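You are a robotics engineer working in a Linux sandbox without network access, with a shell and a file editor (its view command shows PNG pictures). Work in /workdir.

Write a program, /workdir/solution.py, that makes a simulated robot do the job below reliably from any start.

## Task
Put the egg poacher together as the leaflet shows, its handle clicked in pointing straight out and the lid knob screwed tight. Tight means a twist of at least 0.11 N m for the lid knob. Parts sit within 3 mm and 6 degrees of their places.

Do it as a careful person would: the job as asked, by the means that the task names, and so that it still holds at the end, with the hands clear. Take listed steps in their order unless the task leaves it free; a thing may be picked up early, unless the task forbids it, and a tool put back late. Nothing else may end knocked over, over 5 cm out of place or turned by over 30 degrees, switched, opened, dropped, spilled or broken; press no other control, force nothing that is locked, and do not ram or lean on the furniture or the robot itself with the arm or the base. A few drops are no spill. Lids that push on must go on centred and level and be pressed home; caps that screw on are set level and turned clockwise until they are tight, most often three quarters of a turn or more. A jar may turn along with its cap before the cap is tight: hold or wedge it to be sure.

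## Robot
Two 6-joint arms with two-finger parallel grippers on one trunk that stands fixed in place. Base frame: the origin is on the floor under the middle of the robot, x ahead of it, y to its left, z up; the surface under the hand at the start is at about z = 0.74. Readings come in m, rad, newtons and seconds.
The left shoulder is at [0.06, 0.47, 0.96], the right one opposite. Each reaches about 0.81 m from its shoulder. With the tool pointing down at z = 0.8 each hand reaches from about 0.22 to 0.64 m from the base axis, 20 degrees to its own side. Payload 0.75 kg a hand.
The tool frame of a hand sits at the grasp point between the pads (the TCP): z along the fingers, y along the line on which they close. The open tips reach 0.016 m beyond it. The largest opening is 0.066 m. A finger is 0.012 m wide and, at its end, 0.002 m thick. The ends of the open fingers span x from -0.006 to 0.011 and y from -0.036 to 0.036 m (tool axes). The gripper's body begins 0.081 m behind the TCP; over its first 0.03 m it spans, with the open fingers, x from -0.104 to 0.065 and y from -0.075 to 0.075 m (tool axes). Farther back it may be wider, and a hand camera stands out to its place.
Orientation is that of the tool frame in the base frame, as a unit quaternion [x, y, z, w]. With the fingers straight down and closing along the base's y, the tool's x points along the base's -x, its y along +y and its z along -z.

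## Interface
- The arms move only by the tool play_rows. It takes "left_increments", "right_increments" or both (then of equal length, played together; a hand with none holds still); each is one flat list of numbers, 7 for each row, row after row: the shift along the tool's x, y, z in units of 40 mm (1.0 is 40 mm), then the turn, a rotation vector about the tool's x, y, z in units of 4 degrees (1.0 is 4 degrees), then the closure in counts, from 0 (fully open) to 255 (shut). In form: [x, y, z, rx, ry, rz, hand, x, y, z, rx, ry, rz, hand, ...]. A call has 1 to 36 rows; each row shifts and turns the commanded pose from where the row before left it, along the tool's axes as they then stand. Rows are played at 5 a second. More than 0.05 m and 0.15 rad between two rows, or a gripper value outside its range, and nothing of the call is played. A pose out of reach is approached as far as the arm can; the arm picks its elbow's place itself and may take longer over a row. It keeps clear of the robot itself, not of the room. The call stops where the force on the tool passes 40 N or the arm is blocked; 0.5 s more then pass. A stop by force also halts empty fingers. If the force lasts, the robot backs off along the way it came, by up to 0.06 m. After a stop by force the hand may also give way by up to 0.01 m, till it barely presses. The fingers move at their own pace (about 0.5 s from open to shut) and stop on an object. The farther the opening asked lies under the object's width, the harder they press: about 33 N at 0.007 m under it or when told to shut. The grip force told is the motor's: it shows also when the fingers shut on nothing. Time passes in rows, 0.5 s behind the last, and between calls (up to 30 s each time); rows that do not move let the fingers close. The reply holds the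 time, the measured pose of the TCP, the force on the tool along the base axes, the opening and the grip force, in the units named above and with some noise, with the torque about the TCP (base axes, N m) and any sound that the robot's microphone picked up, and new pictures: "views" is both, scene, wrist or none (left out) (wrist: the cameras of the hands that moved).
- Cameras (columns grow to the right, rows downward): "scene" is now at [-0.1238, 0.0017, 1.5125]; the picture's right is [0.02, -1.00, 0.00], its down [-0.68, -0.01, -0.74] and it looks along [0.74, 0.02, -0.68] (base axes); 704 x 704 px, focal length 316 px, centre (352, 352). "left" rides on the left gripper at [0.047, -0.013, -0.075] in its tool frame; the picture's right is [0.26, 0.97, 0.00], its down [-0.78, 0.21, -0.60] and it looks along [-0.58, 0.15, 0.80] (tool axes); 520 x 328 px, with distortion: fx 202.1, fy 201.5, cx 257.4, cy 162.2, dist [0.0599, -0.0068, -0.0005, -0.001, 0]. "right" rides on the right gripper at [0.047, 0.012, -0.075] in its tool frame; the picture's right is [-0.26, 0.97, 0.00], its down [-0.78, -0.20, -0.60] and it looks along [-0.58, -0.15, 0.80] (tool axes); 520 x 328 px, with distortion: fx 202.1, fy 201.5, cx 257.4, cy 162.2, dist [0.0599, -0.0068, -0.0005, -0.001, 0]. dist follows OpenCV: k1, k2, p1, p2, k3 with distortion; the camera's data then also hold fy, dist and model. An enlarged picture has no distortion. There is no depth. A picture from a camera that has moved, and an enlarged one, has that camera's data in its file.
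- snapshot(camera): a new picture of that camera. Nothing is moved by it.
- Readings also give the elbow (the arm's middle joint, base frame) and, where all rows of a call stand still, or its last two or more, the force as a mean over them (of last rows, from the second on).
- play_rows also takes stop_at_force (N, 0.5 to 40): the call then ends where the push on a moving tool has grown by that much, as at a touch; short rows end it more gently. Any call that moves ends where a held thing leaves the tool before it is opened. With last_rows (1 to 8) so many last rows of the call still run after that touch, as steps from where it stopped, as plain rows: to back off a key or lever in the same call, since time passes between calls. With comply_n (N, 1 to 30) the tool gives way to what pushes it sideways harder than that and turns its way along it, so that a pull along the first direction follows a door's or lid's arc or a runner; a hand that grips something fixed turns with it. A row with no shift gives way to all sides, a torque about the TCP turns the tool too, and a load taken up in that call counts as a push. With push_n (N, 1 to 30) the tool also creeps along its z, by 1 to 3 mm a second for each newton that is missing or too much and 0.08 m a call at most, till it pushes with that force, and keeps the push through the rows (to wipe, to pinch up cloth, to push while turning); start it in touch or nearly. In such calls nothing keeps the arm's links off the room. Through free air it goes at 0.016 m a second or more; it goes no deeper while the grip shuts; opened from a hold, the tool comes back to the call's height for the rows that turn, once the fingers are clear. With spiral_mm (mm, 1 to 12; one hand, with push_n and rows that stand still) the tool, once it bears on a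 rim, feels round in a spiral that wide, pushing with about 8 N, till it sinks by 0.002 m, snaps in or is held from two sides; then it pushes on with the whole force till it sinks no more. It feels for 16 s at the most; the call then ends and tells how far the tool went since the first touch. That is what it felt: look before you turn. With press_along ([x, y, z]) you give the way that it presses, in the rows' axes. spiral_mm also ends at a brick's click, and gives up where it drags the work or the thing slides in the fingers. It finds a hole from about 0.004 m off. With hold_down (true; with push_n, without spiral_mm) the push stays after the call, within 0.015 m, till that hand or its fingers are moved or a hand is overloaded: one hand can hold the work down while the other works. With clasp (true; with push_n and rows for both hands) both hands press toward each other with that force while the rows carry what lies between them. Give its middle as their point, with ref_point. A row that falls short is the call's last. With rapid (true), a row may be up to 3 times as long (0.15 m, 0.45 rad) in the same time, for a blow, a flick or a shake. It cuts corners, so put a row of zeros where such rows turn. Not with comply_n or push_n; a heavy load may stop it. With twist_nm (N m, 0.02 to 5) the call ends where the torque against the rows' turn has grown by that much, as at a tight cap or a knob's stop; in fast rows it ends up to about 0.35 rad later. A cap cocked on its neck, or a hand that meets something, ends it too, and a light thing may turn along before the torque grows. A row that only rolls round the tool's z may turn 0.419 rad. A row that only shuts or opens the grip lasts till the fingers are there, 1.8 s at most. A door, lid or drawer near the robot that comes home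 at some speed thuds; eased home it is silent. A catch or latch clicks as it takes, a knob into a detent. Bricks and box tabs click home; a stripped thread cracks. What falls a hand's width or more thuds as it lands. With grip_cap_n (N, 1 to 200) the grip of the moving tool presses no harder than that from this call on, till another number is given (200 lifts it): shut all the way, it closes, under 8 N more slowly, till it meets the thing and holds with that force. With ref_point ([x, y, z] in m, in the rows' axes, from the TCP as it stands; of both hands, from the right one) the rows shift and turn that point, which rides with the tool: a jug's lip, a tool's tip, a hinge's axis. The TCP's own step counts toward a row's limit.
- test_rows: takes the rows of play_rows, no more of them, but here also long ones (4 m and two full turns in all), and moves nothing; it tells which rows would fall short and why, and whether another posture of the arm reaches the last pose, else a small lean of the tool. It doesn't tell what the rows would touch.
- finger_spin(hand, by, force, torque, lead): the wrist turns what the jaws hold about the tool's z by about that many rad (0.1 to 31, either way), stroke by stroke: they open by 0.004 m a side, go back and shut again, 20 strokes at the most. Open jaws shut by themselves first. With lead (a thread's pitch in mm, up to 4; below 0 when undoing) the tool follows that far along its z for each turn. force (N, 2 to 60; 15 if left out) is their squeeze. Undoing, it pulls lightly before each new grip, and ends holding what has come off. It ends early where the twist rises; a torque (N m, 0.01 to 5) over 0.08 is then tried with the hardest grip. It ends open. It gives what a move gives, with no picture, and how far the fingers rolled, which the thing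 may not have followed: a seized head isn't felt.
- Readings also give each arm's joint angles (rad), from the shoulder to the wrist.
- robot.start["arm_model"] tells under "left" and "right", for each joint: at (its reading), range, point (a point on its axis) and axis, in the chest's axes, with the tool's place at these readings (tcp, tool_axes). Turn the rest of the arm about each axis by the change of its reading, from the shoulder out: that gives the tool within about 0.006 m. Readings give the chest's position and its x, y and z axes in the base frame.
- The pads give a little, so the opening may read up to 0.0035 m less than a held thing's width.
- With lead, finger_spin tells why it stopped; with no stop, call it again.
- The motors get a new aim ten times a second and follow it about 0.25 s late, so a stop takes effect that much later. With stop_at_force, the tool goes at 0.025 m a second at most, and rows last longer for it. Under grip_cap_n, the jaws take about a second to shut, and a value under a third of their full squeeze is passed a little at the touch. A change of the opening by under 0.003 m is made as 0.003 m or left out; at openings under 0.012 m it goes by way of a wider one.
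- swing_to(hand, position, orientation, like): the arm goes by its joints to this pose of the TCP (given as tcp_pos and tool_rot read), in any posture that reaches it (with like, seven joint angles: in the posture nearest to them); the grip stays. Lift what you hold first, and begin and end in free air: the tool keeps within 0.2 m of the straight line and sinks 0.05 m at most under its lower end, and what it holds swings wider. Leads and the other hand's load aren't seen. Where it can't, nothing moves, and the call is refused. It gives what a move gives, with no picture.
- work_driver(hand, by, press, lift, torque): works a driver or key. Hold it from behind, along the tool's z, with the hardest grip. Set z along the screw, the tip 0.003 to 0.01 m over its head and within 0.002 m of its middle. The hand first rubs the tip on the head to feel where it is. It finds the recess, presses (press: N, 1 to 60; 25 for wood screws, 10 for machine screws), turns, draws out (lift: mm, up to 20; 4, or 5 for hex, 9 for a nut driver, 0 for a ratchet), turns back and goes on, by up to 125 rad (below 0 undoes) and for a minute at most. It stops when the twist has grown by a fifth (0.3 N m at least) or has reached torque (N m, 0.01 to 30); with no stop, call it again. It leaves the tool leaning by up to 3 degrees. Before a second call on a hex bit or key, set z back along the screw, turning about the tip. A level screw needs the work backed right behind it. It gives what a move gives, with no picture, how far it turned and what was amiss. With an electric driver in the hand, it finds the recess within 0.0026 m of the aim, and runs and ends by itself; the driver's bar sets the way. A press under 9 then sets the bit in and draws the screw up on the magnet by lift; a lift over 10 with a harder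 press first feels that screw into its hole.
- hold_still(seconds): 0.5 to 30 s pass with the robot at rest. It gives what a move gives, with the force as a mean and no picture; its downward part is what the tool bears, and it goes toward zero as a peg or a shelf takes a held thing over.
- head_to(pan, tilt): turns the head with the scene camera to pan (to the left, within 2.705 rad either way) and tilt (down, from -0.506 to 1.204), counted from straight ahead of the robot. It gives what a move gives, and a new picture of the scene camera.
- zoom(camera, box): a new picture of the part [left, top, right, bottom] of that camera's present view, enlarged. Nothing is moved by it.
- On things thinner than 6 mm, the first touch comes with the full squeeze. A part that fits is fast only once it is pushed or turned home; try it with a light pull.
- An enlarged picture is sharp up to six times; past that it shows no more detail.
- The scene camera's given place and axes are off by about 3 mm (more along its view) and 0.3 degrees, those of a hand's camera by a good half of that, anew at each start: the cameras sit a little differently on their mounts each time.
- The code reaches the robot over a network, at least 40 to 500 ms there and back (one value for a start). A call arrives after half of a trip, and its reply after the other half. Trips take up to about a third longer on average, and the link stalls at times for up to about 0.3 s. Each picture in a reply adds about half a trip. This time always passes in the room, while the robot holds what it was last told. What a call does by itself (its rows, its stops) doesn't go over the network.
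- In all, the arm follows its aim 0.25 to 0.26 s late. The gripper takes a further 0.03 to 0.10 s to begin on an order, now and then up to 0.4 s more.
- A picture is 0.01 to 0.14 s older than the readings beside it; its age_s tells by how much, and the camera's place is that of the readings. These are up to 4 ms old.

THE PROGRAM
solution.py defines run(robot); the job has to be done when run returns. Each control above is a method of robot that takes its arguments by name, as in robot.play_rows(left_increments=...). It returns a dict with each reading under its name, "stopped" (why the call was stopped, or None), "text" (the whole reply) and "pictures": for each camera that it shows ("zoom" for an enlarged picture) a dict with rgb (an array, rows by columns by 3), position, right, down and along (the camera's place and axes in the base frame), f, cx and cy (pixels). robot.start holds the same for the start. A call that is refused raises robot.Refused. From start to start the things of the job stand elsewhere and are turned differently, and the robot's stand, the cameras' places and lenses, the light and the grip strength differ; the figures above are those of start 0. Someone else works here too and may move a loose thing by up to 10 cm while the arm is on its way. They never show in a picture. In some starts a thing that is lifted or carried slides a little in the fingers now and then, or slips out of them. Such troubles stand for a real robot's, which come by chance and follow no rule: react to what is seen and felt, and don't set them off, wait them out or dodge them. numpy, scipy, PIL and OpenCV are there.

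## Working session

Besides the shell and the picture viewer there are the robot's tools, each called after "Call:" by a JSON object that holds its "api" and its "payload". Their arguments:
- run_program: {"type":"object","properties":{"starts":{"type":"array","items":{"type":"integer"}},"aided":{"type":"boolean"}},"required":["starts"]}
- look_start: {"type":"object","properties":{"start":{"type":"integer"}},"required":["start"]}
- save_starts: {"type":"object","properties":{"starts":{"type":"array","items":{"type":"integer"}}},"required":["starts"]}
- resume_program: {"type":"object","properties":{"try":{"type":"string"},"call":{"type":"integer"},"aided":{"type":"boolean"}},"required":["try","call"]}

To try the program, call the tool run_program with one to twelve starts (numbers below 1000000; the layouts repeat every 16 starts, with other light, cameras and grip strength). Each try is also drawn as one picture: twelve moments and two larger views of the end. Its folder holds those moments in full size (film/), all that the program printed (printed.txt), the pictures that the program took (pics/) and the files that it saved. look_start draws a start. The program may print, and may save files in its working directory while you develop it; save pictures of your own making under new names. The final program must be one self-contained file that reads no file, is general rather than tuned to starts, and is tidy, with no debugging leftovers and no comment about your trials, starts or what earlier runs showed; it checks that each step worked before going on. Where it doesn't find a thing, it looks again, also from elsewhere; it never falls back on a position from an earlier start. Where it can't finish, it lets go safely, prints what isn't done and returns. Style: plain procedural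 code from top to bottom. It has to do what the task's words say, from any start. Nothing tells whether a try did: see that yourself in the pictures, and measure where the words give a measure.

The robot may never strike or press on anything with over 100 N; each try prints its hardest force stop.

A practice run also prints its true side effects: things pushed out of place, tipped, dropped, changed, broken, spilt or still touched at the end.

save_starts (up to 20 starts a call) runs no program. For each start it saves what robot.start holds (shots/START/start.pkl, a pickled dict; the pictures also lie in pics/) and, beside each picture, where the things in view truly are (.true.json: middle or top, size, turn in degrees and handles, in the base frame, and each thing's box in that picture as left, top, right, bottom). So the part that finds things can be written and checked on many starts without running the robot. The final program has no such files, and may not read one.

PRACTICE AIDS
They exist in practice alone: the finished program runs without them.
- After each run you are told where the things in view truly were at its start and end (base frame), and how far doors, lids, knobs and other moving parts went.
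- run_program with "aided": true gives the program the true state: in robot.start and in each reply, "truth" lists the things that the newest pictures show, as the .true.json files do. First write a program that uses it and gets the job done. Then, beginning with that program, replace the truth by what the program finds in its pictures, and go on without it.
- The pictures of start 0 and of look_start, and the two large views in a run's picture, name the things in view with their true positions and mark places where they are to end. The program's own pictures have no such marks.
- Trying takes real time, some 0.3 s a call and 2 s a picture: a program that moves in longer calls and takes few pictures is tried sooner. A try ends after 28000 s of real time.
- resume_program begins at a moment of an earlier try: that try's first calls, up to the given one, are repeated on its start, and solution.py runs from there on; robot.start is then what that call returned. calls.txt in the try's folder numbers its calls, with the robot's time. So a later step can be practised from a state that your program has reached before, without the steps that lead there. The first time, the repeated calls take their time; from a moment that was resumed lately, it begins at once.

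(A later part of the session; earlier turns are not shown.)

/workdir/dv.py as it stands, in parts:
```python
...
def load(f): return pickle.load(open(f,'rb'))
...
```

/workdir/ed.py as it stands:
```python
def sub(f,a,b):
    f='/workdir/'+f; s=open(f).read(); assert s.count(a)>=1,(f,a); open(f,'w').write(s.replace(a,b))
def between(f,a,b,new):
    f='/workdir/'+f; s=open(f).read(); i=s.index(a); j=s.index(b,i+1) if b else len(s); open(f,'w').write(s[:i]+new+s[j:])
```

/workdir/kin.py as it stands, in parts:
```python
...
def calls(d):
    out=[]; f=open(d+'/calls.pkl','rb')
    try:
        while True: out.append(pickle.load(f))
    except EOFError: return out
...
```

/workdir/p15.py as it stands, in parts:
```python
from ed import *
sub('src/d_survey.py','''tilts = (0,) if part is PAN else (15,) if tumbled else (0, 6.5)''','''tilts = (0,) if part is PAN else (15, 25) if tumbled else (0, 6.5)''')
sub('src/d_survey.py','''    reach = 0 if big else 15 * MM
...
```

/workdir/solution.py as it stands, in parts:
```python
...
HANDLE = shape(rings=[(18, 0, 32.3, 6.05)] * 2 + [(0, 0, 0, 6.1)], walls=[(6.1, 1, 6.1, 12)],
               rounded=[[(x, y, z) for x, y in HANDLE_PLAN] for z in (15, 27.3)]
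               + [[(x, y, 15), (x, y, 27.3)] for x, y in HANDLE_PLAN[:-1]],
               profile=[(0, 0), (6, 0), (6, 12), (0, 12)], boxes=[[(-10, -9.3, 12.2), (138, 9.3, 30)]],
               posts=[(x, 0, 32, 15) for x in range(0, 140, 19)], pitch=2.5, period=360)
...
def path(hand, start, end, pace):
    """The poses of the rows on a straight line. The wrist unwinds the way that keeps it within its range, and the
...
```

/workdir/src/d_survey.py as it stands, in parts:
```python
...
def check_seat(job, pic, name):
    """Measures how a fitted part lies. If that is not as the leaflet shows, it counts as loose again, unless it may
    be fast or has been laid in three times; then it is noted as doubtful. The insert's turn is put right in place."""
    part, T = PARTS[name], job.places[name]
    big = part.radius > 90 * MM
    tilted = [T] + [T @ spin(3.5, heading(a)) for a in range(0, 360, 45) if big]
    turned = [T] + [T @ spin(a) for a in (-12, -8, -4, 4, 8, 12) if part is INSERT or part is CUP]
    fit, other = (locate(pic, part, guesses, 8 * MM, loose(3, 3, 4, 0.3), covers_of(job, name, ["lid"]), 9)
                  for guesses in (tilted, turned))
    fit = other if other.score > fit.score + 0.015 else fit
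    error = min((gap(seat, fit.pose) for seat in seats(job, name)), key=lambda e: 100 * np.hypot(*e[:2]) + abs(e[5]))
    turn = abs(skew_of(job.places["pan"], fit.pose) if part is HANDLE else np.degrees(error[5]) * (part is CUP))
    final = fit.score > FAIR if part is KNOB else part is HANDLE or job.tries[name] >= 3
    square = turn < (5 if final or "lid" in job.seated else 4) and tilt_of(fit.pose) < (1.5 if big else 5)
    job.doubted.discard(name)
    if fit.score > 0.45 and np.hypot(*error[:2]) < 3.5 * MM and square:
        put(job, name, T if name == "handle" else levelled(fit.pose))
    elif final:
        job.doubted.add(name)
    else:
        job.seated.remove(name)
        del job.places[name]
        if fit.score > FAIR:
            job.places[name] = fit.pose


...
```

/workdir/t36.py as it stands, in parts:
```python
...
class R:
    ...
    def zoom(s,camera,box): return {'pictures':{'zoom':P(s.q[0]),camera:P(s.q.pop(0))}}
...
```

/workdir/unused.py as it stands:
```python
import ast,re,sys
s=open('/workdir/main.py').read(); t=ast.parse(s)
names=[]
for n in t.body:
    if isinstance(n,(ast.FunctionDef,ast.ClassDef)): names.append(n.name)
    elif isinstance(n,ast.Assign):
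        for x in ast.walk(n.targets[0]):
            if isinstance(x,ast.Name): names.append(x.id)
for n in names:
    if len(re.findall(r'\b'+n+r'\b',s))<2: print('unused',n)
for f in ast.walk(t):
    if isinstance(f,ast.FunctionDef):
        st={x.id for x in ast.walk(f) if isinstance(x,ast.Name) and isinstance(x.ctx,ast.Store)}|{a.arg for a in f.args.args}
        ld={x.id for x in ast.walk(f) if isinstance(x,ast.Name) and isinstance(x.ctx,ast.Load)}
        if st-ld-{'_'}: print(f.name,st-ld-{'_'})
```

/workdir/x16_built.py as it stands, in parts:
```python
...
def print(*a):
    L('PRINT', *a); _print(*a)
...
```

```bash
cd /workdir && cat > p16.py <<'E'
from ed import *
sub('src/d_survey.py','''part is HANDLE or job.tries[name] >= 3''','''part is HANDLE or job.tries[name] >= (5 if big else 3)''')
sub('src/d_survey.py','''    be fast or has been laid in three times; then it is noted as doubtful. The insert's turn is put right in place."""''','''    be fast or has been laid in several times; then it is noted as doubtful. The insert's turn is put right in place."""''')
E
python3 p16.py && python3 build.py && python3 build.py final && cp solution.py final_v5.py && rm -rf src_v5 src_bak && cp -r src src_v5 && awk 'length>120' solution.py; python3 unused.py; python3 -m pyflakes solution.py 2>&1 | head; diff final_v4.py final_v5.py
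```

```text
python3.13: No module named pyflakes
450c450
<         tilts = (0,) if part is PAN else (15,) if tumbled else (0, 6.5)
---
>         tilts = (0,) if part is PAN else (15, 25) if tumbled else (0, 6.5)
547d546
<     reach = 0 if big else 15 * MM
550c549
<         rests = 7 * MM if part is HANDLE else 0
---
>         rests, reach = 7 * MM if part is HANDLE else 0, 15 * MM if not big else 30 * MM * tumbled
556c555
<             rough = best_turn(wide, part, locate(wide, part, guesses, 25 * MM, spread), spread)
---
>             rough = best_turn(wide, part, locate(wide, part, guesses, 25 * MM + reach, spread), spread)
615,616c614,615
<     """Measures how a fitted part lies. If that is not as the leaflet shows, it counts as loose again, unless it is
<     fast or has been laid in three times; then it is noted as doubtful. The insert's turn is put right in place."""
---
>     """Measures how a fitted part lies. If that is not as the leaflet shows, it counts as loose again, unless it may
>     be fast or has been laid in several times; then it is noted as doubtful. The insert's turn is put right in place."""
626c625
<     final = name in ("handle", "knob") or job.tries[name] >= 3
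---
>     final = fit.score > FAIR if part is KNOB else part is HANDLE or job.tries[name] >= (5 if big else 3)
655c654
<         pic, last = track_pan(job, wide), job.seated[-1]
---
>         pic = track_pan(job, wide)
658,659c657,659
<         for name in [name for name in job.seated if name == last or name in CUPS and last != "knob"]:
<             check_seat(job, pic, name)
---
>         for name in job.seated[::-1]:
>             if name == job.seated[-1] or name in CUPS and "knob" not in job.seated:
>                 check_seat(job, pic, name)
1221c1221,1222
<         job.places[name], job.held[hand] = T @ job.grasp[hand], None
---
>         put(job, name, T @ job.grasp[hand])
>         job.held[hand] = None
1293c1294,1295
<     """Picks a part up with the right hand, having looked at its seat. Tells the seat."""
---
>     """Picks a part up with the right hand, having looked at its seat. Tells the seat. The knob's is turned so that
>     the wrist comes back as it stood for the look."""
1301c1303
<     return seat
---
>     return seat @ spin(upright * yaw_of(within(holding(job, "right", seat) @ DOWN, grip.goal @ grip.pose @ DOWN)))
1332,1333c1334,1335
<     covers = [(PARTS[base_of(name)], base)] if name != "knob" else []
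<     fit = locate(pic, PARTS[name], [load], 8 * MM, loose(4, 1, 1, 0.3), covers)
---
>     radius, covers = (18 * MM, []) if name == "knob" else (8 * MM, [(PARTS[base_of(name)], base)])
>     fit = locate(pic, PARTS[name], [load], radius, loose(4, 1, 1, 0.3), covers)
1356a1359,1363
> def is_astray(job, seat):
>     """Whether the held part is the knob and lies so far beside the lid's stud that it may sink past it."""
>     return job.held["right"] == "knob" and np.linalg.norm(miss(job, seat)[0]) > 7 * MM
> 
> 
1387c1394
<             if name in ("handle", "knob") and not is_in(job, seat):
---
>             if name in ("handle", "knob") and not is_in(job, seat) and not is_astray(job, seat):
1389c1396
<         if is_in(job, seat):
---
>         if is_in(job, seat) and not is_astray(job, seat):
1508c1515
<     askew = "insert" in job.seated and job.squarings < 5 and abs(turn_to_square(job)) > (3 if lidded else 2)
---
>     askew = "insert" in job.seated and job.squarings < 6 and abs(turn_to_square(job)) > (2.5 if lidded else 1.5)
1531a1539
>     job.turned = 0.0
```

Call:
{"api": "run_program", "payload": {"starts": [104,105,106,107,108,109,110,111,112,113,114,115]}}

```text
start 104: the program ran to its end; ended at 1369 s after 746 calls; force stops 1, the hardest at 40 N; side effects: none; picture: runs/056_start104/film.png
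truly, at the start (base frame, m): poacher insert middle [0.625, 0.286, 0.766], turned -105.0 degrees; poaching cup middle [0.451, 0.131, 0.774], turned 111.0 degrees; poaching cup middle [0.346, 0.359, 0.762], turned -158.0 degrees; poaching cup middle [0.328, 0.1, 0.762], turned 156.0 degrees; poaching cup middle [0.398, -0.079, 0.774], turned -119.0 degrees; glass poacher lid middle [0.613, -0.434, 0.785], turned 108.0 degrees; lid knob middle [0.34, -0.324, 0.754], turned -88.0 degrees; pan handle middle [0.425, -0.337, 0.775], turned -90.0 degrees; beech pastry board middle [0.55, -0.07, 0.756], turned -90.0 degrees; poacher pan middle [0.59, -0.038, 0.781], turned -90.0 degrees
truly, at the end (base frame, m): poacher insert middle [0.469, -0.127, 0.808], turned -86.0 degrees; poaching cup middle [0.43, -0.092, 0.795], turned 141.0 degrees; poaching cup middle [0.503, -0.087, 0.795], turned 50.0 degrees; poaching cup middle [0.435, -0.166, 0.795], turned -129.0 degrees; poaching cup middle [0.509, -0.16, 0.795], turned -42.0 degrees; glass poacher lid middle [0.469, -0.128, 0.836], turned 95.0 degrees; lid knob middle [0.469, -0.128, 0.872], turned -83.0 degrees; pan handle middle [0.48, -0.312, 0.791], turned -85.0 degrees; pepper pot middle [0.305, -0.755, 0.773], turned -90.0 degrees; salt pot middle [0.305, -0.835, 0.773], turned -90.0 degrees
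Mishap: the right hand was stopped: stopped in row 2 (right hand): the force on the tool passed its limit at 40 N (the readings are from after the stop); the commanded pose is now the measured one
The egg poacher is put together.

start 105: the program ran to its end; ended at 1000 s after 675 calls; force stops 0; side effects: none; picture: runs/056_start105/film.png
truly, at the start (base frame, m): poacher insert middle [0.615, 0.231, 0.766], turned -98.0 degrees; poaching cup middle [0.432, 0.215, 0.774], turned 0.0 degrees; poaching cup middle [0.35, 0.184, 0.762], turned -94.0 degrees; poaching cup middle [0.329, 0.027, 0.762], turned -71.0 degrees; poaching cup middle [0.37, -0.136, 0.767], turned -123.0 degrees; glass poacher lid middle [0.567, -0.479, 0.785], turned -7.0 degrees; lid knob middle [0.342, -0.307, 0.754], turned -106.0 degrees; pan handle middle [0.425, -0.437, 0.775], turned -90.0 degrees; beech pastry board middle [0.55, -0.17, 0.756], turned -90.0 degrees; poacher pan middle [0.59, -0.138, 0.781], turned -90.0 degrees
truly, at the end (base frame, m): poacher insert middle [0.452, -0.132, 0.808], turned -87.0 degrees; poaching cup middle [0.417, -0.171, 0.795], turned -132.0 degrees; poaching cup middle [0.486, -0.093, 0.795], turned 47.0 degrees; poaching cup middle [0.49, -0.166, 0.795], turned -42.0 degrees; poaching cup middle [0.413, -0.097, 0.795], turned 139.0 degrees; glass poacher lid middle [0.453, -0.133, 0.836], turned -3.0 degrees; lid knob middle [0.453, -0.133, 0.872], turned -107.0 degrees; pan handle middle [0.462, -0.317, 0.791], turned -88.0 degrees; pepper pot middle [0.305, -0.855, 0.773], turned -90.0 degrees
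Mishap: the left hand was stopped: stopped in row 5 (left hand): the held thing left the tool; the commanded pose is now the measured one
The egg poacher is put together.

start 106: the program ran to its end; ended at 1231 s after 786 calls; force stops 0; side effects: none; picture: runs/056_start106/film.png
truly, at the start (base frame, m): poacher insert middle [0.637, 0.258, 0.766], turned -92.0 degrees; poaching cup middle [0.342, 0.28, 0.762], turned 90.0 degrees; poaching cup middle [0.346, -0.018, 0.762], turned -5.0 degrees; poaching cup middle [0.428, 0.176, 0.774], turned -145.0 degrees; poaching cup middle [0.432, -0.029, 0.774], turned 180.0 degrees; glass poacher lid middle [0.696, -0.466, 0.784], turned -95.0 degrees; lid knob middle [0.419, -0.137, 0.766], turned 98.0 degrees; pan handle middle [0.425, -0.388, 0.775], turned -90.0 degrees; beech pastry board middle [0.55, -0.12, 0.756], turned -90.0 degrees; poacher pan middle [0.59, -0.088, 0.781], turned -90.0 degrees
truly, at the end (base frame, m): poacher insert middle [0.497, -0.217, 0.808], turned -89.0 degrees; poaching cup middle [0.533, -0.18, 0.795], turned 48.0 degrees; poaching cup middle [0.534, -0.253, 0.795], turned -44.0 degrees; poaching cup middle [0.461, -0.254, 0.795], turned -134.0 degrees; poaching cup middle [0.46, -0.181, 0.795], turned 136.0 degrees; glass poacher lid middle [0.497, -0.217, 0.836], turned -75.0 degrees; lid knob middle [0.497, -0.217, 0.872], turned 47.0 degrees; pan handle middle [0.5, -0.402, 0.791], turned -89.0 degrees; pepper pot middle [0.305, -0.805, 0.773], turned -90.0 degrees; salt pot middle [0.305, -0.885, 0.773], turned -90.0 degrees
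Mishap: the cup 3 is not where it was
The egg poacher is put together.

start 107: the program ran to its end; ended at 1102 s after 700 calls; force stops 0; side effects: none; picture: runs/056_start107/film.png
truly, at the start (base frame, m): poacher insert middle [0.629, 0.301, 0.766], turned 12.0 degrees; poaching cup middle [0.337, 0.099, 0.762], turned -47.0 degrees; poaching cup middle [0.372, 0.243, 0.767], turned -66.0 degrees; poaching cup middle [0.43, -0.087, 0.774], turned -148.0 degrees; poaching cup middle [0.336, -0.1, 0.762], turned -13.0 degrees; glass poacher lid middle [0.642, -0.448, 0.784], turned 135.0 degrees; lid knob middle [0.342, -0.254, 0.754], turned -112.0 degrees; pan handle middle [0.425, -0.338, 0.775], turned -90.0 degrees; beech pastry board middle [0.55, -0.07, 0.756], turned -90.0 degrees; poacher pan middle [0.59, -0.038, 0.781], turned -90.0 degrees
truly, at the end (base frame, m): poacher insert middle [0.48, -0.14, 0.808], turned 4.0 degrees; poaching cup middle [0.519, -0.174, 0.795], turned -40.0 degrees; poaching cup middle [0.514, -0.101, 0.795], turned 51.0 degrees; poaching cup middle [0.441, -0.106, 0.795], turned 141.0 degrees; poaching cup middle [0.446, -0.18, 0.795], turned -132.0 degrees; glass poacher lid middle [0.481, -0.139, 0.836], turned 153.0 degrees; lid knob middle [0.481, -0.139, 0.872], turned -91.0 degrees; pan handle middle [0.494, -0.323, 0.791], turned -85.0 degrees; pepper pot middle [0.305, -0.755, 0.773], turned -90.0 degrees; salt pot middle [0.305, -0.835, 0.773], turned -90.0 degrees
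Mishap: the cup 1 is not where it was
The egg poacher is put together.

start 108: the program ran to its end; ended at 1126 s after 821 calls; force stops 0; side effects: none; picture: runs/056_start108/film.png
truly, at the start (base frame, m): poacher insert middle [0.636, 0.251, 0.766], turned 127.0 degrees; poaching cup middle [0.346, 0.03, 0.762], turned -173.0 degrees; poaching cup middle [0.328, 0.199, 0.762], turned -153.0 degrees; poaching cup middle [0.332, -0.077, 0.762], turned 16.0 degrees; poaching cup middle [0.436, 0.152, 0.774], turned 23.0 degrees; glass poacher lid middle [0.679, -0.492, 0.782], turned 41.0 degrees; lid knob middle [0.452, -0.183, 0.766], turned -90.0 degrees; pan handle middle [0.425, -0.388, 0.775], turned -90.0 degrees; beech pastry board middle [0.55, -0.12, 0.756], turned -90.0 degrees; poacher pan middle [0.59, -0.088, 0.781], turned -90.0 degrees
truly, at the end (base frame, m): poacher insert middle [0.474, -0.196, 0.808], turned 90.0 degrees; poaching cup middle [0.438, -0.159, 0.795], turned 136.0 degrees; poaching cup middle [0.437, -0.232, 0.795], turned -135.0 degrees; poaching cup middle [0.511, -0.233, 0.795], turned -43.0 degrees; poaching cup middle [0.511, -0.16, 0.795], turned 48.0 degrees; glass poacher lid middle [0.475, -0.196, 0.836], turned 57.0 degrees; lid knob middle [0.475, -0.196, 0.872], turned -101.0 degrees; pan handle middle [0.474, -0.38, 0.791], turned -90.0 degrees; pepper pot middle [0.305, -0.805, 0.773], turned -90.0 degrees; salt pot middle [0.305, -0.885, 0.773], turned -90.0 degrees
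The egg poacher is put together.

start 109: the program ran to its end; ended at 1076 s after 667 calls; force stops 0; side effects: none; picture: runs/056_start109/film.png
truly, at the start (base frame, m): poacher insert middle [0.583, 0.272, 0.766], turned 1.0 degrees; poaching cup middle [0.401, 0.29, 0.774], turned 92.0 degrees; poaching cup middle [0.462, 0.084, 0.774], turned -164.0 degrees; poaching cup middle [0.329, 0.0, 0.762], turned 105.0 degrees; poaching cup middle [0.345, -0.314, 0.762], turned -92.0 degrees; glass poacher lid middle [0.605, -0.464, 0.785], turned 101.0 degrees; lid knob middle [0.405, -0.057, 0.766], turned 178.0 degrees; pan handle middle [0.425, -0.388, 0.775], turned -90.0 degrees; poacher pan middle [0.59, -0.088, 0.781], turned -90.0 degrees; beech pastry board middle [0.55, -0.12, 0.756], turned -90.0 degrees
truly, at the end (base frame, m): poacher insert middle [0.45, -0.155, 0.808], turned -1.0 degrees; poaching cup middle [0.487, -0.119, 0.795], turned 44.0 degrees; poaching cup middle [0.413, -0.191, 0.795], turned -136.0 degrees; poaching cup middle [0.414, -0.118, 0.795], turned 134.0 degrees; poaching cup middle [0.486, -0.193, 0.795], turned -46.0 degrees; glass poacher lid middle [0.45, -0.154, 0.836], turned 108.0 degrees; lid knob middle [0.45, -0.154, 0.872], turned -161.0 degrees; pan handle middle [0.448, -0.338, 0.791], turned -90.0 degrees; pepper pot middle [0.305, -0.805, 0.773], turned -90.0 degrees; salt pot middle [0.305, -0.885, 0.773], turned -90.0 degrees
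Mishap: the cup 1 is not where it was
The egg poacher is put together.

start 110: the program ran to its end; ended at 1089 s after 660 calls; force stops 0; side effects: none; picture: runs/056_start110/film.png
truly, at the start (base frame, m): poacher insert middle [0.597, 0.249, 0.766], turned 8.0 degrees; poaching cup middle [0.416, 0.246, 0.774], turned -57.0 degrees; poaching cup middle [0.356, 0.122, 0.762], turned -54.0 degrees; poaching cup middle [0.346, -0.141, 0.762], turned 91.0 degrees; poaching cup middle [0.428, -0.312, 0.774], turned 92.0 degrees; glass poacher lid middle [0.62, -0.571, 0.785], turned 69.0 degrees; lid knob middle [0.343, -0.213, 0.754], turned 162.0 degrees; pan handle middle [0.425, -0.437, 0.775], turned -90.0 degrees; beech pastry board middle [0.55, -0.17, 0.756], turned -90.0 degrees; poacher pan middle [0.59, -0.138, 0.781], turned -90.0 degrees
truly, at the end (base frame, m): poacher insert middle [0.488, -0.242, 0.808], turned 1.0 degrees; poaching cup middle [0.451, -0.28, 0.795], turned -135.0 degrees; poaching cup middle [0.525, -0.278, 0.795], turned -44.0 degrees; poaching cup middle [0.524, -0.205, 0.795], turned 47.0 degrees; poaching cup middle [0.45, -0.206, 0.795], turned 136.0 degrees; glass poacher lid middle [0.489, -0.242, 0.836], turned 66.0 degrees; lid knob middle [0.489, -0.242, 0.872], turned -102.0 degrees; pan handle middle [0.491, -0.426, 0.791], turned -89.0 degrees; pepper pot middle [0.305, -0.855, 0.773], turned -90.0 degrees
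Mishap: the cup 2 is not where it was
The egg poacher is put together.

start 111: the program ran to its end; ended at 1094 s after 722 calls; force stops 0; side effects: none; picture: runs/056_start111/film.png
truly, at the start (base frame, m): poacher insert middle [0.663, 0.245, 0.766], turned -68.0 degrees; poaching cup middle [0.362, 0.3, 0.762], turned 163.0 degrees; poaching cup middle [0.464, 0.119, 0.774], turned -110.0 degrees; poaching cup middle [0.351, -0.13, 0.762], turned -173.0 degrees; poaching cup middle [0.335, 0.152, 0.762], turned -148.0 degrees; glass poacher lid middle [0.607, -0.394, 0.785], turned 0.0 degrees; lid knob middle [0.328, 0.05, 0.754], turned -84.0 degrees; pan handle middle [0.425, -0.388, 0.775], turned -90.0 degrees; beech pastry board middle [0.55, -0.12, 0.756], turned -90.0 degrees; poacher pan middle [0.59, -0.088, 0.781], turned -90.0 degrees
truly, at the end (base frame, m): poacher insert middle [0.47, -0.17, 0.808], turned -91.0 degrees; poaching cup middle [0.508, -0.135, 0.795], turned 42.0 degrees; poaching cup middle [0.433, -0.206, 0.795], turned -139.0 degrees; poaching cup middle [0.434, -0.133, 0.795], turned 133.0 degrees; poaching cup middle [0.506, -0.208, 0.795], turned -46.0 degrees; glass poacher lid middle [0.471, -0.17, 0.836], turned 10.0 degrees; lid knob middle [0.471, -0.17, 0.872], turned -84.0 degrees; pan handle middle [0.465, -0.354, 0.791], turned -91.0 degrees; pepper pot middle [0.305, -0.805, 0.773], turned -90.0 degrees; salt pot middle [0.305, -0.885, 0.773], turned -90.0 degrees
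Mishap: the cup 2 is not where it was
The egg poacher is put together.

start 112: the program ran to its end; ended at 1045 s after 706 calls; force stops 0; side effects: none; picture: runs/056_start112/film.png
truly, at the start (base frame, m): poacher insert middle [0.562, 0.318, 0.766], turned -122.0 degrees; poaching cup middle [0.426, 0.056, 0.774], turned 170.0 degrees; poaching cup middle [0.325, 0.166, 0.762], turned 41.0 degrees; poaching cup middle [0.33, -0.002, 0.762], turned 60.0 degrees; poaching cup middle [0.403, -0.134, 0.774], turned -114.0 degrees; glass poacher lid middle [0.683, -0.492, 0.782], turned -144.0 degrees; lid knob middle [0.373, -0.246, 0.757], turned -115.0 degrees; pan handle middle [0.425, -0.388, 0.775], turned -90.0 degrees; beech pastry board middle [0.55, -0.12, 0.756], turned -90.0 degrees; poacher pan middle [0.59, -0.088, 0.781], turned -90.0 degrees
truly, at the end (base frame, m): poacher insert middle [0.464, -0.168, 0.808], turned 179.0 degrees; poaching cup middle [0.427, -0.131, 0.795], turned 134.0 degrees; poaching cup middle [0.426, -0.205, 0.795], turned -136.0 degrees; poaching cup middle [0.501, -0.132, 0.795], turned 45.0 degrees; poaching cup middle [0.5, -0.205, 0.795], turned -45.0 degrees; glass poacher lid middle [0.465, -0.167, 0.836], turned -133.0 degrees; lid knob middle [0.465, -0.167, 0.872], turned 162.0 degrees; pan handle middle [0.463, -0.352, 0.791], turned -90.0 degrees; pepper pot middle [0.305, -0.805, 0.773], turned -90.0 degrees; salt pot middle [0.305, -0.885, 0.773], turned -90.0 degrees
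The egg poacher is put together.

start 113: the program ran to its end; ended at 1175 s after 687 calls; force stops 0; side effects: none; picture: runs/056_start113/film.png
truly, at the start (base frame, m): poacher insert middle [0.677, 0.305, 0.766], turned -167.0 degrees; poaching cup middle [0.354, 0.308, 0.762], turned -4.0 degrees; poaching cup middle [0.33, 0.213, 0.762], turned 139.0 degrees; poaching cup middle [0.34, 0.013, 0.762], turned 58.0 degrees; poaching cup middle [0.413, -0.203, 0.774], turned -12.0 degrees; glass poacher lid middle [0.602, -0.476, 0.785], turned 57.0 degrees; lid knob middle [0.335, -0.083, 0.754], turned -163.0 degrees; pan handle middle [0.425, -0.337, 0.775], turned -90.0 degrees; beech pastry board middle [0.55, -0.07, 0.756], turned -90.0 degrees; poacher pan middle [0.59, -0.038, 0.781], turned -90.0 degrees
truly, at the end (base frame, m): poacher insert middle [0.469, -0.127, 0.808], turned -176.0 degrees; poaching cup middle [0.434, -0.166, 0.795], turned -131.0 degrees; poaching cup middle [0.429, -0.094, 0.795], turned 139.0 degrees; poaching cup middle [0.503, -0.088, 0.795], turned 48.0 degrees; poaching cup middle [0.508, -0.162, 0.795], turned -40.0 degrees; glass poacher lid middle [0.469, -0.125, 0.836], turned 64.0 degrees; lid knob middle [0.469, -0.125, 0.872], turned 40.0 degrees; pan handle middle [0.483, -0.31, 0.791], turned -85.0 degrees; pepper pot middle [0.305, -0.755, 0.773], turned -90.0 degrees; salt pot middle [0.305, -0.835, 0.773], turned -90.0 degrees
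Mishap: the cup 2 is not where it was
The egg poacher is put together.

start 114: the program ran to its end; ended at 1329 s after 779 calls; force stops 1, the hardest at 40 N; side effects: none; picture: runs/056_start114/film.png
truly, at the start (base frame, m): poacher insert middle [0.655, 0.273, 0.766], turned -10.0 degrees; poaching cup middle [0.339, 0.29, 0.762], turned 103.0 degrees; poaching cup middle [0.458, 0.333, 0.766], turned -52.0 degrees; poaching cup middle [0.328, -0.163, 0.762], turned 82.0 degrees; poaching cup middle [0.353, 0.033, 0.762], turned -143.0 degrees; glass poacher lid middle [0.6, -0.44, 0.785], turned -90.0 degrees; lid knob middle [0.505, -0.247, 0.766], turned 117.0 degrees; pan handle middle [0.425, -0.388, 0.775], turned -90.0 degrees; beech pastry board middle [0.55, -0.12, 0.756], turned -90.0 degrees; poacher pan middle [0.59, -0.088, 0.781], turned -90.0 degrees
truly, at the end (base frame, m): poacher insert middle [0.455, -0.157, 0.808], turned 2.0 degrees; poaching cup middle [0.493, -0.191, 0.795], turned -43.0 degrees; poaching cup middle [0.49, -0.118, 0.795], turned 48.0 degrees; poaching cup middle [0.417, -0.121, 0.795], turned 136.0 degrees; poaching cup middle [0.42, -0.194, 0.795], turned -133.0 degrees; glass poacher lid middle [0.455, -0.158, 0.836], turned -108.0 degrees; lid knob middle [0.455, -0.158, 0.872], turned 75.0 degrees; pan handle middle [0.465, -0.342, 0.791], turned -86.0 degrees; pepper pot middle [0.305, -0.805, 0.773], turned -90.0 degrees; salt pot middle [0.305, -0.885, 0.773], turned -90.0 degrees
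Mishap: the left hand was stopped: stopped in row 7 (left hand): the held thing left the tool; the commanded pose is now the measured one
The egg poacher is put together.

start 115: the program ran to its end; ended at 1452 s after 953 calls; force stops 0; side effects: none; picture: runs/056_start115/film.png
truly, at the start (base frame, m): poacher insert middle [0.656, 0.236, 0.766], turned 177.0 degrees; poaching cup middle [0.478, 0.309, 0.774], turned -173.0 degrees; poaching cup middle [0.449, 0.209, 0.774], turned -21.0 degrees; poaching cup middle [0.327, 0.18, 0.762], turned 150.0 degrees; poaching cup middle [0.341, -0.3, 0.762], turned -136.0 degrees; glass poacher lid middle [0.687, -0.49, 0.782], turned -62.0 degrees; lid knob middle [0.352, -0.067, 0.754], turned -166.0 degrees; pan handle middle [0.425, -0.388, 0.775], turned -90.0 degrees; beech pastry board middle [0.55, -0.12, 0.756], turned -90.0 degrees; poacher pan middle [0.59, -0.088, 0.781], turned -90.0 degrees
truly, at the end (base frame, m): poacher insert middle [0.451, -0.165, 0.808], turned 174.0 degrees; poaching cup middle [0.492, -0.133, 0.795], turned 39.0 degrees; poaching cup middle [0.483, -0.206, 0.795], turned -51.0 degrees; poaching cup middle [0.418, -0.125, 0.795], turned 130.0 degrees; poaching cup middle [0.41, -0.198, 0.795], turned -140.0 degrees; glass poacher lid middle [0.452, -0.164, 0.836], turned 8.0 degrees; lid knob middle [0.452, -0.164, 0.872], turned 54.0 degrees; pan handle middle [0.435, -0.348, 0.791], turned -95.0 degrees; pepper pot middle [0.305, -0.805, 0.773], turned -90.0 degrees; salt pot middle [0.305, -0.885, 0.773], turned -90.0 degrees
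Mishap: the insert is not where it was
Mishap: the knob does not go into its seat
The egg poacher is put together.
```

```bash
cd /workdir; cat > e056.txt <<'E'
104 469 -127 -86 430 -92 141 503 -87 50 435 -166 -129 509 -160 -42 469 -128 95 480 -312 -85
105 452 -132 -87 417 -171 -132 486 -93 47 490 -166 -42 413 -97 139 453 -133 -3 462 -317 -88
106 497 -217 -89 533 -180 48 534 -253 -44 461 -254 -134 460 -181 136 497 -217 -75 500 -402 -89
107 480 -140 4 519 -174 -40 514 -101 51 441 -106 141 446 -180 -132 481 -139 153 494 -323 -85
108 474 -196 90 438 -159 136 437 -232 -135 511 -233 -43 511 -160 48 475 -196 57 474 -380 -90
109 450 -155 -1 487 -119 44 413 -191 -136 414 -118 134 486 -193 -46 450 -154 108 448 -338 -90
110 488 -242 1 451 -280 -135 525 -278 -44 524 -205 47 450 -206 136 489 -242 66 491 -426 -89
111 470 -170 -91 508 -135 42 433 -206 -139 434 -133 133 506 -208 -46 471 -170 10 465 -354 -91
112 464 -168 179 427 -131 134 426 -205 -136 501 -132 45 500 -205 -45 465 -167 -133 463 -352 -90
113 469 -127 -176 434 -166 -131 429 -94 139 503 -88 48 508 -162 -40 469 -125 64 483 -310 -85
114 455 -157 2 493 -191 -43 490 -118 48 417 -121 136 420 -194 -133 455 -158 -108 465 -342 -86
115 451 -165 174 492 -133 39 483 -206 -51 418 -125 130 410 -198 -140 452 -164 8 435 -348 -95
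E
cat judge.py; python3 judge.py e056.txt; cmp solution.py final_v5.py && echo same
python3 - <<'E'
import glob,json,os,cv2,numpy as np
ims=[]
for s in range(104,116):
    F=sorted(glob.glob(f'runs/056_start{s}/pics/*zoom.png'),key=lambda f:int(os.path.basename(f).split('_')[0]))
    im=cv2.resize(cv2.imread(F[-1]),(400,400),interpolation=cv2.INTER_AREA); cv2.putText(im,str(s),(5,22),0,.7,(0,255,0),2); ims.append(im)
cv2.imwrite('ends056.png',np.vstack([np.hstack(ims[k:k+4]) for k in (0,4,8)]))
E
```

```text
import numpy as np,sys
def wrap(d,p=360): return (d+p/2)%p-p/2
def judge(line):
    v=line.split(); s=v[0]; a=np.array(v[1:],float).reshape(-1,3); ins,cups,lid,h=a[0],a[1:5],a[5],a[6]
    c=(ins[:2]+lid[:2])/2; d=np.degrees(np.arctan2(*(h[:2]-c)[::-1]))
    skew=wrap(h[2]-d)*184/117; pan=h[2]-skew
    out=[]
    for x,y,t in cups:
        b=np.degrees(np.arctan2(y-c[1],x-c[0])); hole=pan+45+90*round(wrap(b-pan-45)/90)
        out.append((wrap(t-hole),np.hypot(x-c[0]-52*np.cos(np.radians(hole)),y-c[1]-52*np.sin(np.radians(hole)))))
    out=np.array(out)
    print(s,f"handle skew {skew:5.1f} insert {wrap(ins[2]-pan,90):5.1f} cup turns",np.round(out[:,0],1),"cup off mm",np.round(out[:,1],1),f"lid-insert {np.linalg.norm(lid[:2]-ins[:2]):.1f} knob-lid",)
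for l in open(sys.argv[1]): judge(l)
104 handle skew   2.5 insert   1.5 cup turns [3.5 2.5 3.5 0.5] cup off mm [0.8 2.4 1.1 3.1] lid-insert 1.0 knob-lid
105 handle skew  -1.5 insert  -0.5 cup turns [-0.5 -1.5 -0.5  0.5] cup off mm [1.1 1.1 1.7 1.2] lid-insert 1.4 knob-lid
106 handle skew   0.1 insert   0.1 cup turns [2.1 0.1 0.1 0.1] cup off mm [0.4 0.4 0.4 0.4] lid-insert 0.0 knob-lid
107 handle skew   1.2 insert   0.2 cup turns [ 1.2  2.2  2.2 -0.8] cup off mm [0.6 1.  0.9 1.4] lid-insert 1.4 knob-lid
108 handle skew   0.2 insert   0.2 cup turns [1.2 0.2 2.2 3.2] cup off mm [0.1 0.8 0.1 0.7] lid-insert 1.0 knob-lid
109 handle skew   1.0 insert  -0.0 cup turns [-0. -0. -0. -0.] cup off mm [0.7 0.5 0.9 1.1] lid-insert 1.0 knob-lid
110 handle skew   0.3 insert   0.3 cup turns [-0.7  0.3  1.3  0.3] cup off mm [1.4 0.8 0.9 1.4] lid-insert 1.0 knob-lid
111 handle skew   1.1 insert   1.1 cup turns [-0.9 -1.9  0.1  1.1] cup off mm [0.7 0.9 1.6 0.2] lid-insert 1.0 knob-lid
112 handle skew   0.7 insert  -0.3 cup turns [-0.3 -0.3  0.7  0.7] cup off mm [1.4 1.7 1.1 0.8] lid-insert 1.4 knob-lid
113 handle skew   1.0 insert   0.0 cup turns [ 0.  0. -1.  1.] cup off mm [1.2 2.3 1.2 1.9] lid-insert 2.0 knob-lid
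114 handle skew   1.4 insert  -0.6 cup turns [-0.6  0.4 -1.6 -0.6] cup off mm [1.6 1.1 1.5 1.9] lid-insert 1.0 knob-lid
115 handle skew   0.2 insert  -0.8 cup turns [-0.8 -0.8  0.2  0.2] cup off mm [1.9 2.3 0.5 1.6] lid-insert 1.4 knob-lid
same
```

View /workdir/ends056.png

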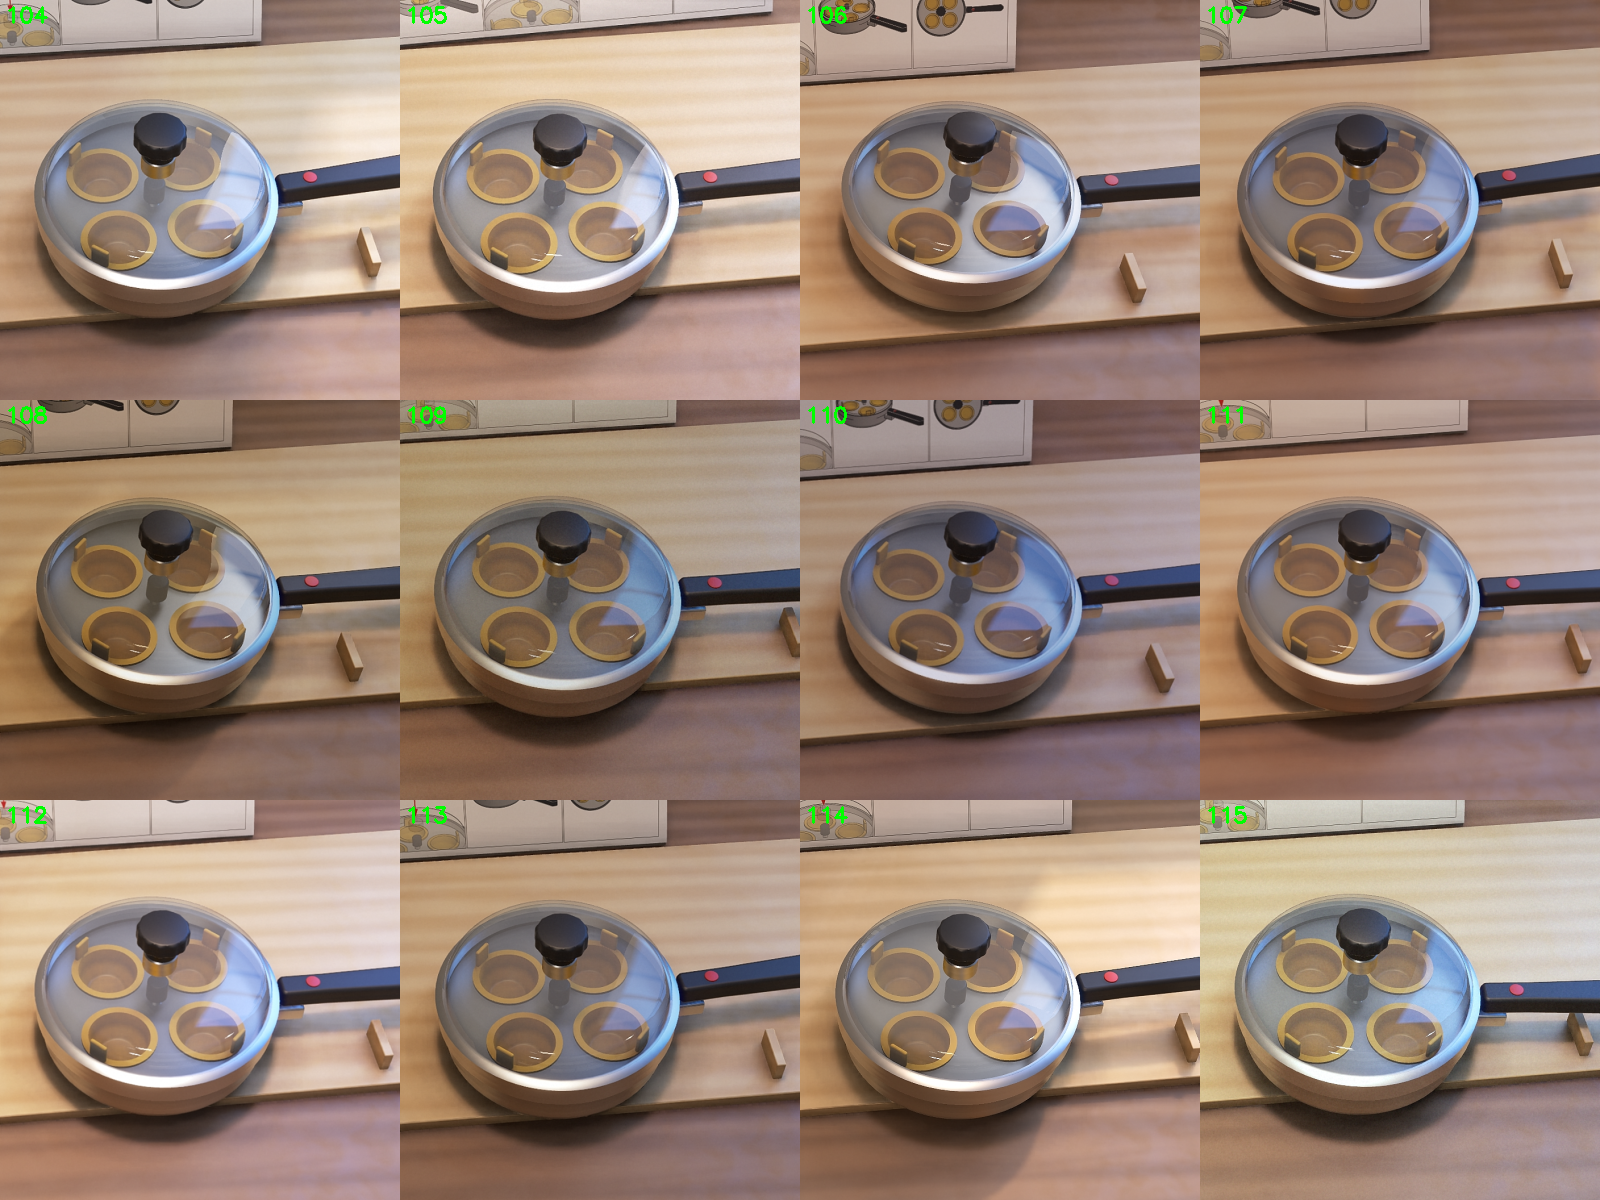

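```bash
cd /workdir && python3 - <<'E'
import numpy as np,pickle
for l in open('e056.txt'):
    v=l.split(); a=np.array(v[1:],float).reshape(-1,3); ins=a[0]; o=[]
    for x,y,t in a[1:5]:
        b=np.degrees(np.arctan2(y-ins[1],x-ins[0])); h=np.radians(ins[2]+45+90*round(((b-ins[2]-45+180)%360-180)/90))
        o.append(np.hypot(x-ins[0]-52*np.cos(h),y-ins[1]-52*np.sin(h)))
    print(v[0],'cups off their holes in the insert',np.round(o,1))
C=pickle.load(open('runs/056_start104/calls.pkl','rb')); print(type(C),len(C)); c=C[5] if isinstance(C,list) else list(C.items())[:2]; print(str(c)[:600])
E
cat seq.py | head -30; grep -v "play_rows$\|zoom$\|snapshot$" runs/056_start104/calls.txt runs/056_start114/calls.txt runs/056_start105/calls.txt | head; cat runs/056_start114/printed.txt
```

```text
104 cups off their holes in the insert [0.9 0.8 0.3 1.3]
105 cups off their holes in the insert [0.4 0.9 1.  0.4]
106 cups off their holes in the insert [0.4 0.4 0.4 0.4]
107 cups off their holes in the insert [0.3 0.3 0.3 0.8]
108 cups off their holes in the insert [0.8 0.8 0.3 0.8]
109 cups off their holes in the insert [0.4 0.4 0.4 0.6]
110 cups off their holes in the insert [1.1 0.4 0.4 0.6]
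111 cups off their holes in the insert [1.3 0.4 0.4 0.6]
112 cups off their holes in the insert [1.  1.1 0.4 0.4]
113 cups off their holes in the insert [0.9 1.3 0.3 0.9]
114 cups off their holes in the insert [1.5 1.1 0.5 1.1]
115 cups off their holes in the insert [0.9 0.9 0.5 0.6]
import sys,json,glob,os,numpy as np
d=sys.argv[1]; C=[l.split() for l in open(d+'/calls.txt')]
P=sorted(glob.glob(d+'/pics/*.json'),key=lambda f:int(os.path.basename(f).split('_')[0]))[3:]
C2=[c for c in C if c[3] in('zoom','snapshot','head_to')]
out=[];last=0
for f,c in zip(P,C2):
    j=json.load(open(f)); p=j['position']; n=os.path.basename(f)[:-5]
    k=('W' if j['f']<1200 else 's') if p[2]>1.4 else f"h({p[0]:.2f},{p[1]:.2f},{p[2]:.2f})"
    if k=='W': out.append('\n')
    gap=int(c[0])-last-1; last=int(c[0])
    out.append((f"+{gap} " if gap else '')+f"{n.split('_')[0]}{k}"+(f"[#{c[0]} t{float(c[1]):.0f}]" if k=='W' else ''))
print(' '.join(out))
runs/056_start104/calls.txt:1 1.4 s head_to
runs/056_start114/calls.txt:1 1.3 s head_to
runs/056_start105/calls.txt:1 1.2 s head_to
Mishap: the left hand was stopped: stopped in row 7 (left hand): the held thing left the tool; the commanded pose is now the measured one
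The egg poacher is put together.Traceback (most recent call last):
  File "<stdin>", line 8, in <module>
FileNotFoundError: [Errno 2] No such file or directory: 'runs/056_start104/calls.pkl'
```

```bash
cd /workdir && python3 seq.py runs/056_start104 | cut -c1-420; echo; python3 seq.py runs/056_start114 | cut -c1-420
```

```text
 001W[#1 t1] 
 +2 005W[#4 t11] 006s 007s 008s 010s 011s 012s 013s 015s 016s +1 019h(0.36,-0.08,0.93) +1 021h(0.36,-0.07,0.92) +12 038h(0.35,-0.08,0.94) +1 040h(0.31,-0.06,0.94) 
 +17 064W[#50 t89] 065s 066s +1 069h(0.50,-0.15,0.93) +1 071h(0.50,-0.13,0.91) 
 +20 098W[#77 t142] 099s +1 102h(0.47,-0.29,0.97) +1 104h(0.47,-0.29,0.95) +1 106h(0.42,-0.32,0.92) +1 109h(0.41,-0.32,0.91) +13 125h(0.41,-0.32,0.93) +1 127s 128h(0.47,-0.29,0.97) +17 148s +1 151s +1 153s 
 +8 163W[#134 t233] 164s +1 167h(0.31,0.16,0.93) +1 169h(0.31,0.15,0.90) +12 184h(0.31,0.15,0.92) +1 186h(0.26,0.08,0.93) 
 +17 206W[#172 t297] 207s 208s +1 210h(0.44,0.15,0.94) +1 213h(0.43,0.14,0.92) +12 227h(0.42,0.14,0.94) +1 229h(0.28,-0.15,0.93) 
 +18 250W[#212 t370] 251s 252s +1 254h(0.56,0.31,0.92) +1 257h(0.57,0.30,0.89) +12 270h(0.57,0.30,0.90) +14 286h(0.57,0.30,0.91) +1 289h(0.39,0.12,0.92) 
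 +18 309W[#267 t461] 310s 311s +1 313h(0.43,-0.26,0.95) +1 315h(0.44,-0.26,0.93) +1 318h(0.37,0.01,0.87) +1 320h(0.39,0.03,0.86) +12 333h(0.39,0.03,0.88) +1 336s 337h(0.45,-0.21,0.94) +20 359h(0.44,-0.21,0.86) 
 +4 364W[#319 t548] 365s +1 367h(0.34,-0.15,0.99) +1 369h(0.34,-0.14,0.96) +1 372h(0.25,-0.16,0.93) +1 374h(0.25,-0.16,0.91) +12 387h(0.25,-0.16,0.92) +1 389s 390h(0.38,-0.10,0.99) 
 +26 419W[#371 t634] 420s +1 422h(0.46,-0.25,0.99) +1 424h(0.46,-0.25,0.96) +1 426h(0.29,-0.06,0.93) +1 428h(0.30,-0.06,0.90) +12 442h(0.30,-0.06,0.93) +1 444s 445h(0.50,-0.21,0.99) 
 +26 473W[#423 t722] 474s +1 476h(0.48,-0.27,0.99) +1 478h(0.49,-0.26,0.96) +1 481h(0.26,-0.00,0.93) +1 483h(0.26,-0.01,0.91) +12 496h(0.26,-0.01,0.93) +1 498s 499h(0.45,-0.23,0.98) 
 +25 526W[#474 t808] 527s +1 529h(0.29,0.39,0.93) +1 531h(0.30,0.38,0.91) +12 545h(0.29,0.38,0.92) +1 547h(0.27,0.05,0.92) 
 +17 566W[#512 t875] 567s 568s +1 570h(0.42,-0.17,0.97) +1 572h(0.42,-0.17,0.95) +1 574h(0.35,-0.03,0.91) +1 576h(0.34,-0.03,0.89) +12 590h(0.33,-0.03,0.91) +1 592s 593h(0.47,-0.11,0.98) +12 606s 607h(0.47,-0.11,0.96) 
 +27 636W[#580 t990] 637s +1 639h(0.37,-0.15,1.03) +1 641h(0.37,-0.15,1.01) +1 643h(0.57,-0.43,0.95) +1 645h(0.57,-0.43,0.93) +11 658h(0.57,-0.44,0.95) +1 660s 661h(0.42,-0.13,1.02) +15 677h(0.43,-0.13,0.94) 
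 +5 684W[#626 t1070] 685s +1 687h(0.40,-0.20,1.05) +1 689h(0.40,-0.20,1.03) +1 691h(0.30,-0.35,0.91) +1 693h(0.30,-0.35,0.91) +1 695h(0.30,-0.35,0.89) +12 708h(0.30,-0.35,0.91) +1 710s 711h(0.44,-0.16,1.05) +13 726h(0.44,-0.15,0.98) 727s +1 729h(0.44,-0.15,0.98) 730s +1 732h(0.44,-0.15,0.98) 733s +3 737s 738h(0.44,-0.15,1.03) +17 757s 
 +47 807W[#745 t1368] 808s


 001W[#1 t1] 
 +2 005W[#4 t10] 006s 007s 008s 009s 011s 012s 013s 014s 015s +1 019h(0.29,-0.12,0.92) +1 021h(0.29,-0.11,0.91) +12 037h(0.29,-0.12,0.93) +1 040h(0.25,-0.13,0.92) 
 +17 062W[#50 t79] 063s 064s +1 067h(0.46,-0.25,0.92) +1 069h(0.46,-0.25,0.90) +11 084h(0.45,-0.25,0.92) +1 087h(0.49,-0.30,0.92) 
 +17 109W[#88 t142] 110s 111s +1 114h(0.52,-0.18,0.95) +1 116h(0.51,-0.17,0.92) 
 +20 141W[#115 t191] 142s +1 144h(0.46,-0.33,0.97) +1 147h(0.46,-0.32,0.94) +1 149h(0.42,-0.37,0.91) +1 151h(0.41,-0.37,0.91) +13 167h(0.41,-0.37,0.93) +1 169s 170h(0.46,-0.32,0.96) +13 185s 186h(0.46,-0.31,0.96) +12 200h(0.45,-0.32,0.90) +1 203h(0.45,-0.32,0.90) +1 205s 
 +9 216W[#183 t297] 217s +1 220h(0.30,0.05,0.92) +1 222h(0.29,0.03,0.90) +12 236h(0.29,0.04,0.92) +1 238h(0.24,0.01,0.93) 
 +16 256W[#220 t357] 257s 259s +1 261h(0.57,0.31,0.89) +1 263h(0.58,0.28,0.88) 
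 +17 283W[#244 t401] 284s 285s +1 287h(0.56,0.31,0.89) +1 289h(0.58,0.28,0.88) +11 302h(0.58,0.28,0.90) +1 304h(0.38,0.09,0.90) 
 +17 323W[#282 t464] 324s 325s +1 328h(0.39,-0.27,0.94) +1 330h(0.39,-0.27,0.92) +1 332h(0.38,-0.01,0.86) +1 334h(0.40,0.01,0.86) +13 349h(0.40,0.02,0.88) +1 351s 352h(0.43,-0.24,0.95) +21 375h(0.43,-0.24,0.86) 
 +4 380W[#336 t548] 381s +1 384h(0.32,-0.17,0.98) +1 386h(0.33,-0.17,0.96) +1 388h(0.26,-0.14,0.93) +1 390h(0.25,-0.14,0.91) +12 403h(0.24,-0.14,0.93) +1 406s 407h(0.36,-0.12,0.99) 
 +25 434W[#387 t626] 435s 436s +1 438h(0.48,-0.30,0.98) +1 440h(0.48,-0.29,0.96) +1 442h(0.29,-0.05,0.92) +1 444h(0.28,-0.04,0.90) +12 458h(0.28,-0.04,0.93) +1 460s 461h(0.43,-0.25,0.98) 
 +26 489W[#440 t707] 490s +1 492h(0.29,0.30,0.92) +1 494h(0.30,0.29,0.90) +12 508h(0.29,0.30,0.92) +1 510h(0.26,0.03,0.92) 
 +18 530W[#479 t770] 531s 532s +1 534h(0.44,-0.28,0.98) +1 536h(0.44,-0.28,0.96) +1 538h(0.36,0.01,0.92) +1 540h(0.35,0.02,0.90) +11 553h(0.34,0.01,0.93) +1 555s 556h(0.48,-0.24,0.99) +12 569s 570h(0.48,-0.24,0.98) 
 +25 597W[#544 t869] 598s +1 600h(0.44,0.29,0.92) +1 602h(0.45,0.27,0.90) +12 616h(0.44,0.27,0.92) +1 618h(0.28,-0.06,0.92) 
 +18 637W[#583 t936] 638s 639s +1 642h(0.41,-0.20,0.97) +1 644h(0.41,-0.19,0.95) +1 646h(0.30,-0.01,0.93) +1 648h(0.29,-0.01,0.90) +14 663h(0.28,-0.01,0.93) +1 665s 666h(0.52,-0.13,1.00) 
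 +26 694W[#638 t1024] 695s +1 697h(0.36,-0.18,1.02) +1 699h(0.36,-0.18,1.00) +1 701h(0.55,-0.44,0.94) +1 703h(0.56,-0.44,0.93) +12 717h(0.55,-0.44,0.95) +1 719s 720h(0.41,-0.16,1.02) +15 736h(0.41,-0.16,0.95) 
 +4 741W[#684 t1096] 742s +1 745h(0.36,-0.18,1.05) +1 747h(0.36,-0.18,1.02) +1 749h(0.49,-0.30,0.92) +1 751h(0.50,-0.33,0.92) +1 753h(0.49,-0.33,0.92) +1 755h(0.49,-0.33,0.89) +12 768h(0.49,-0.33,0.92) +1 770s 771h(0.40,-0.16,1.04) +16 789s 
 +47 839W[#778 t1328] 840s
```

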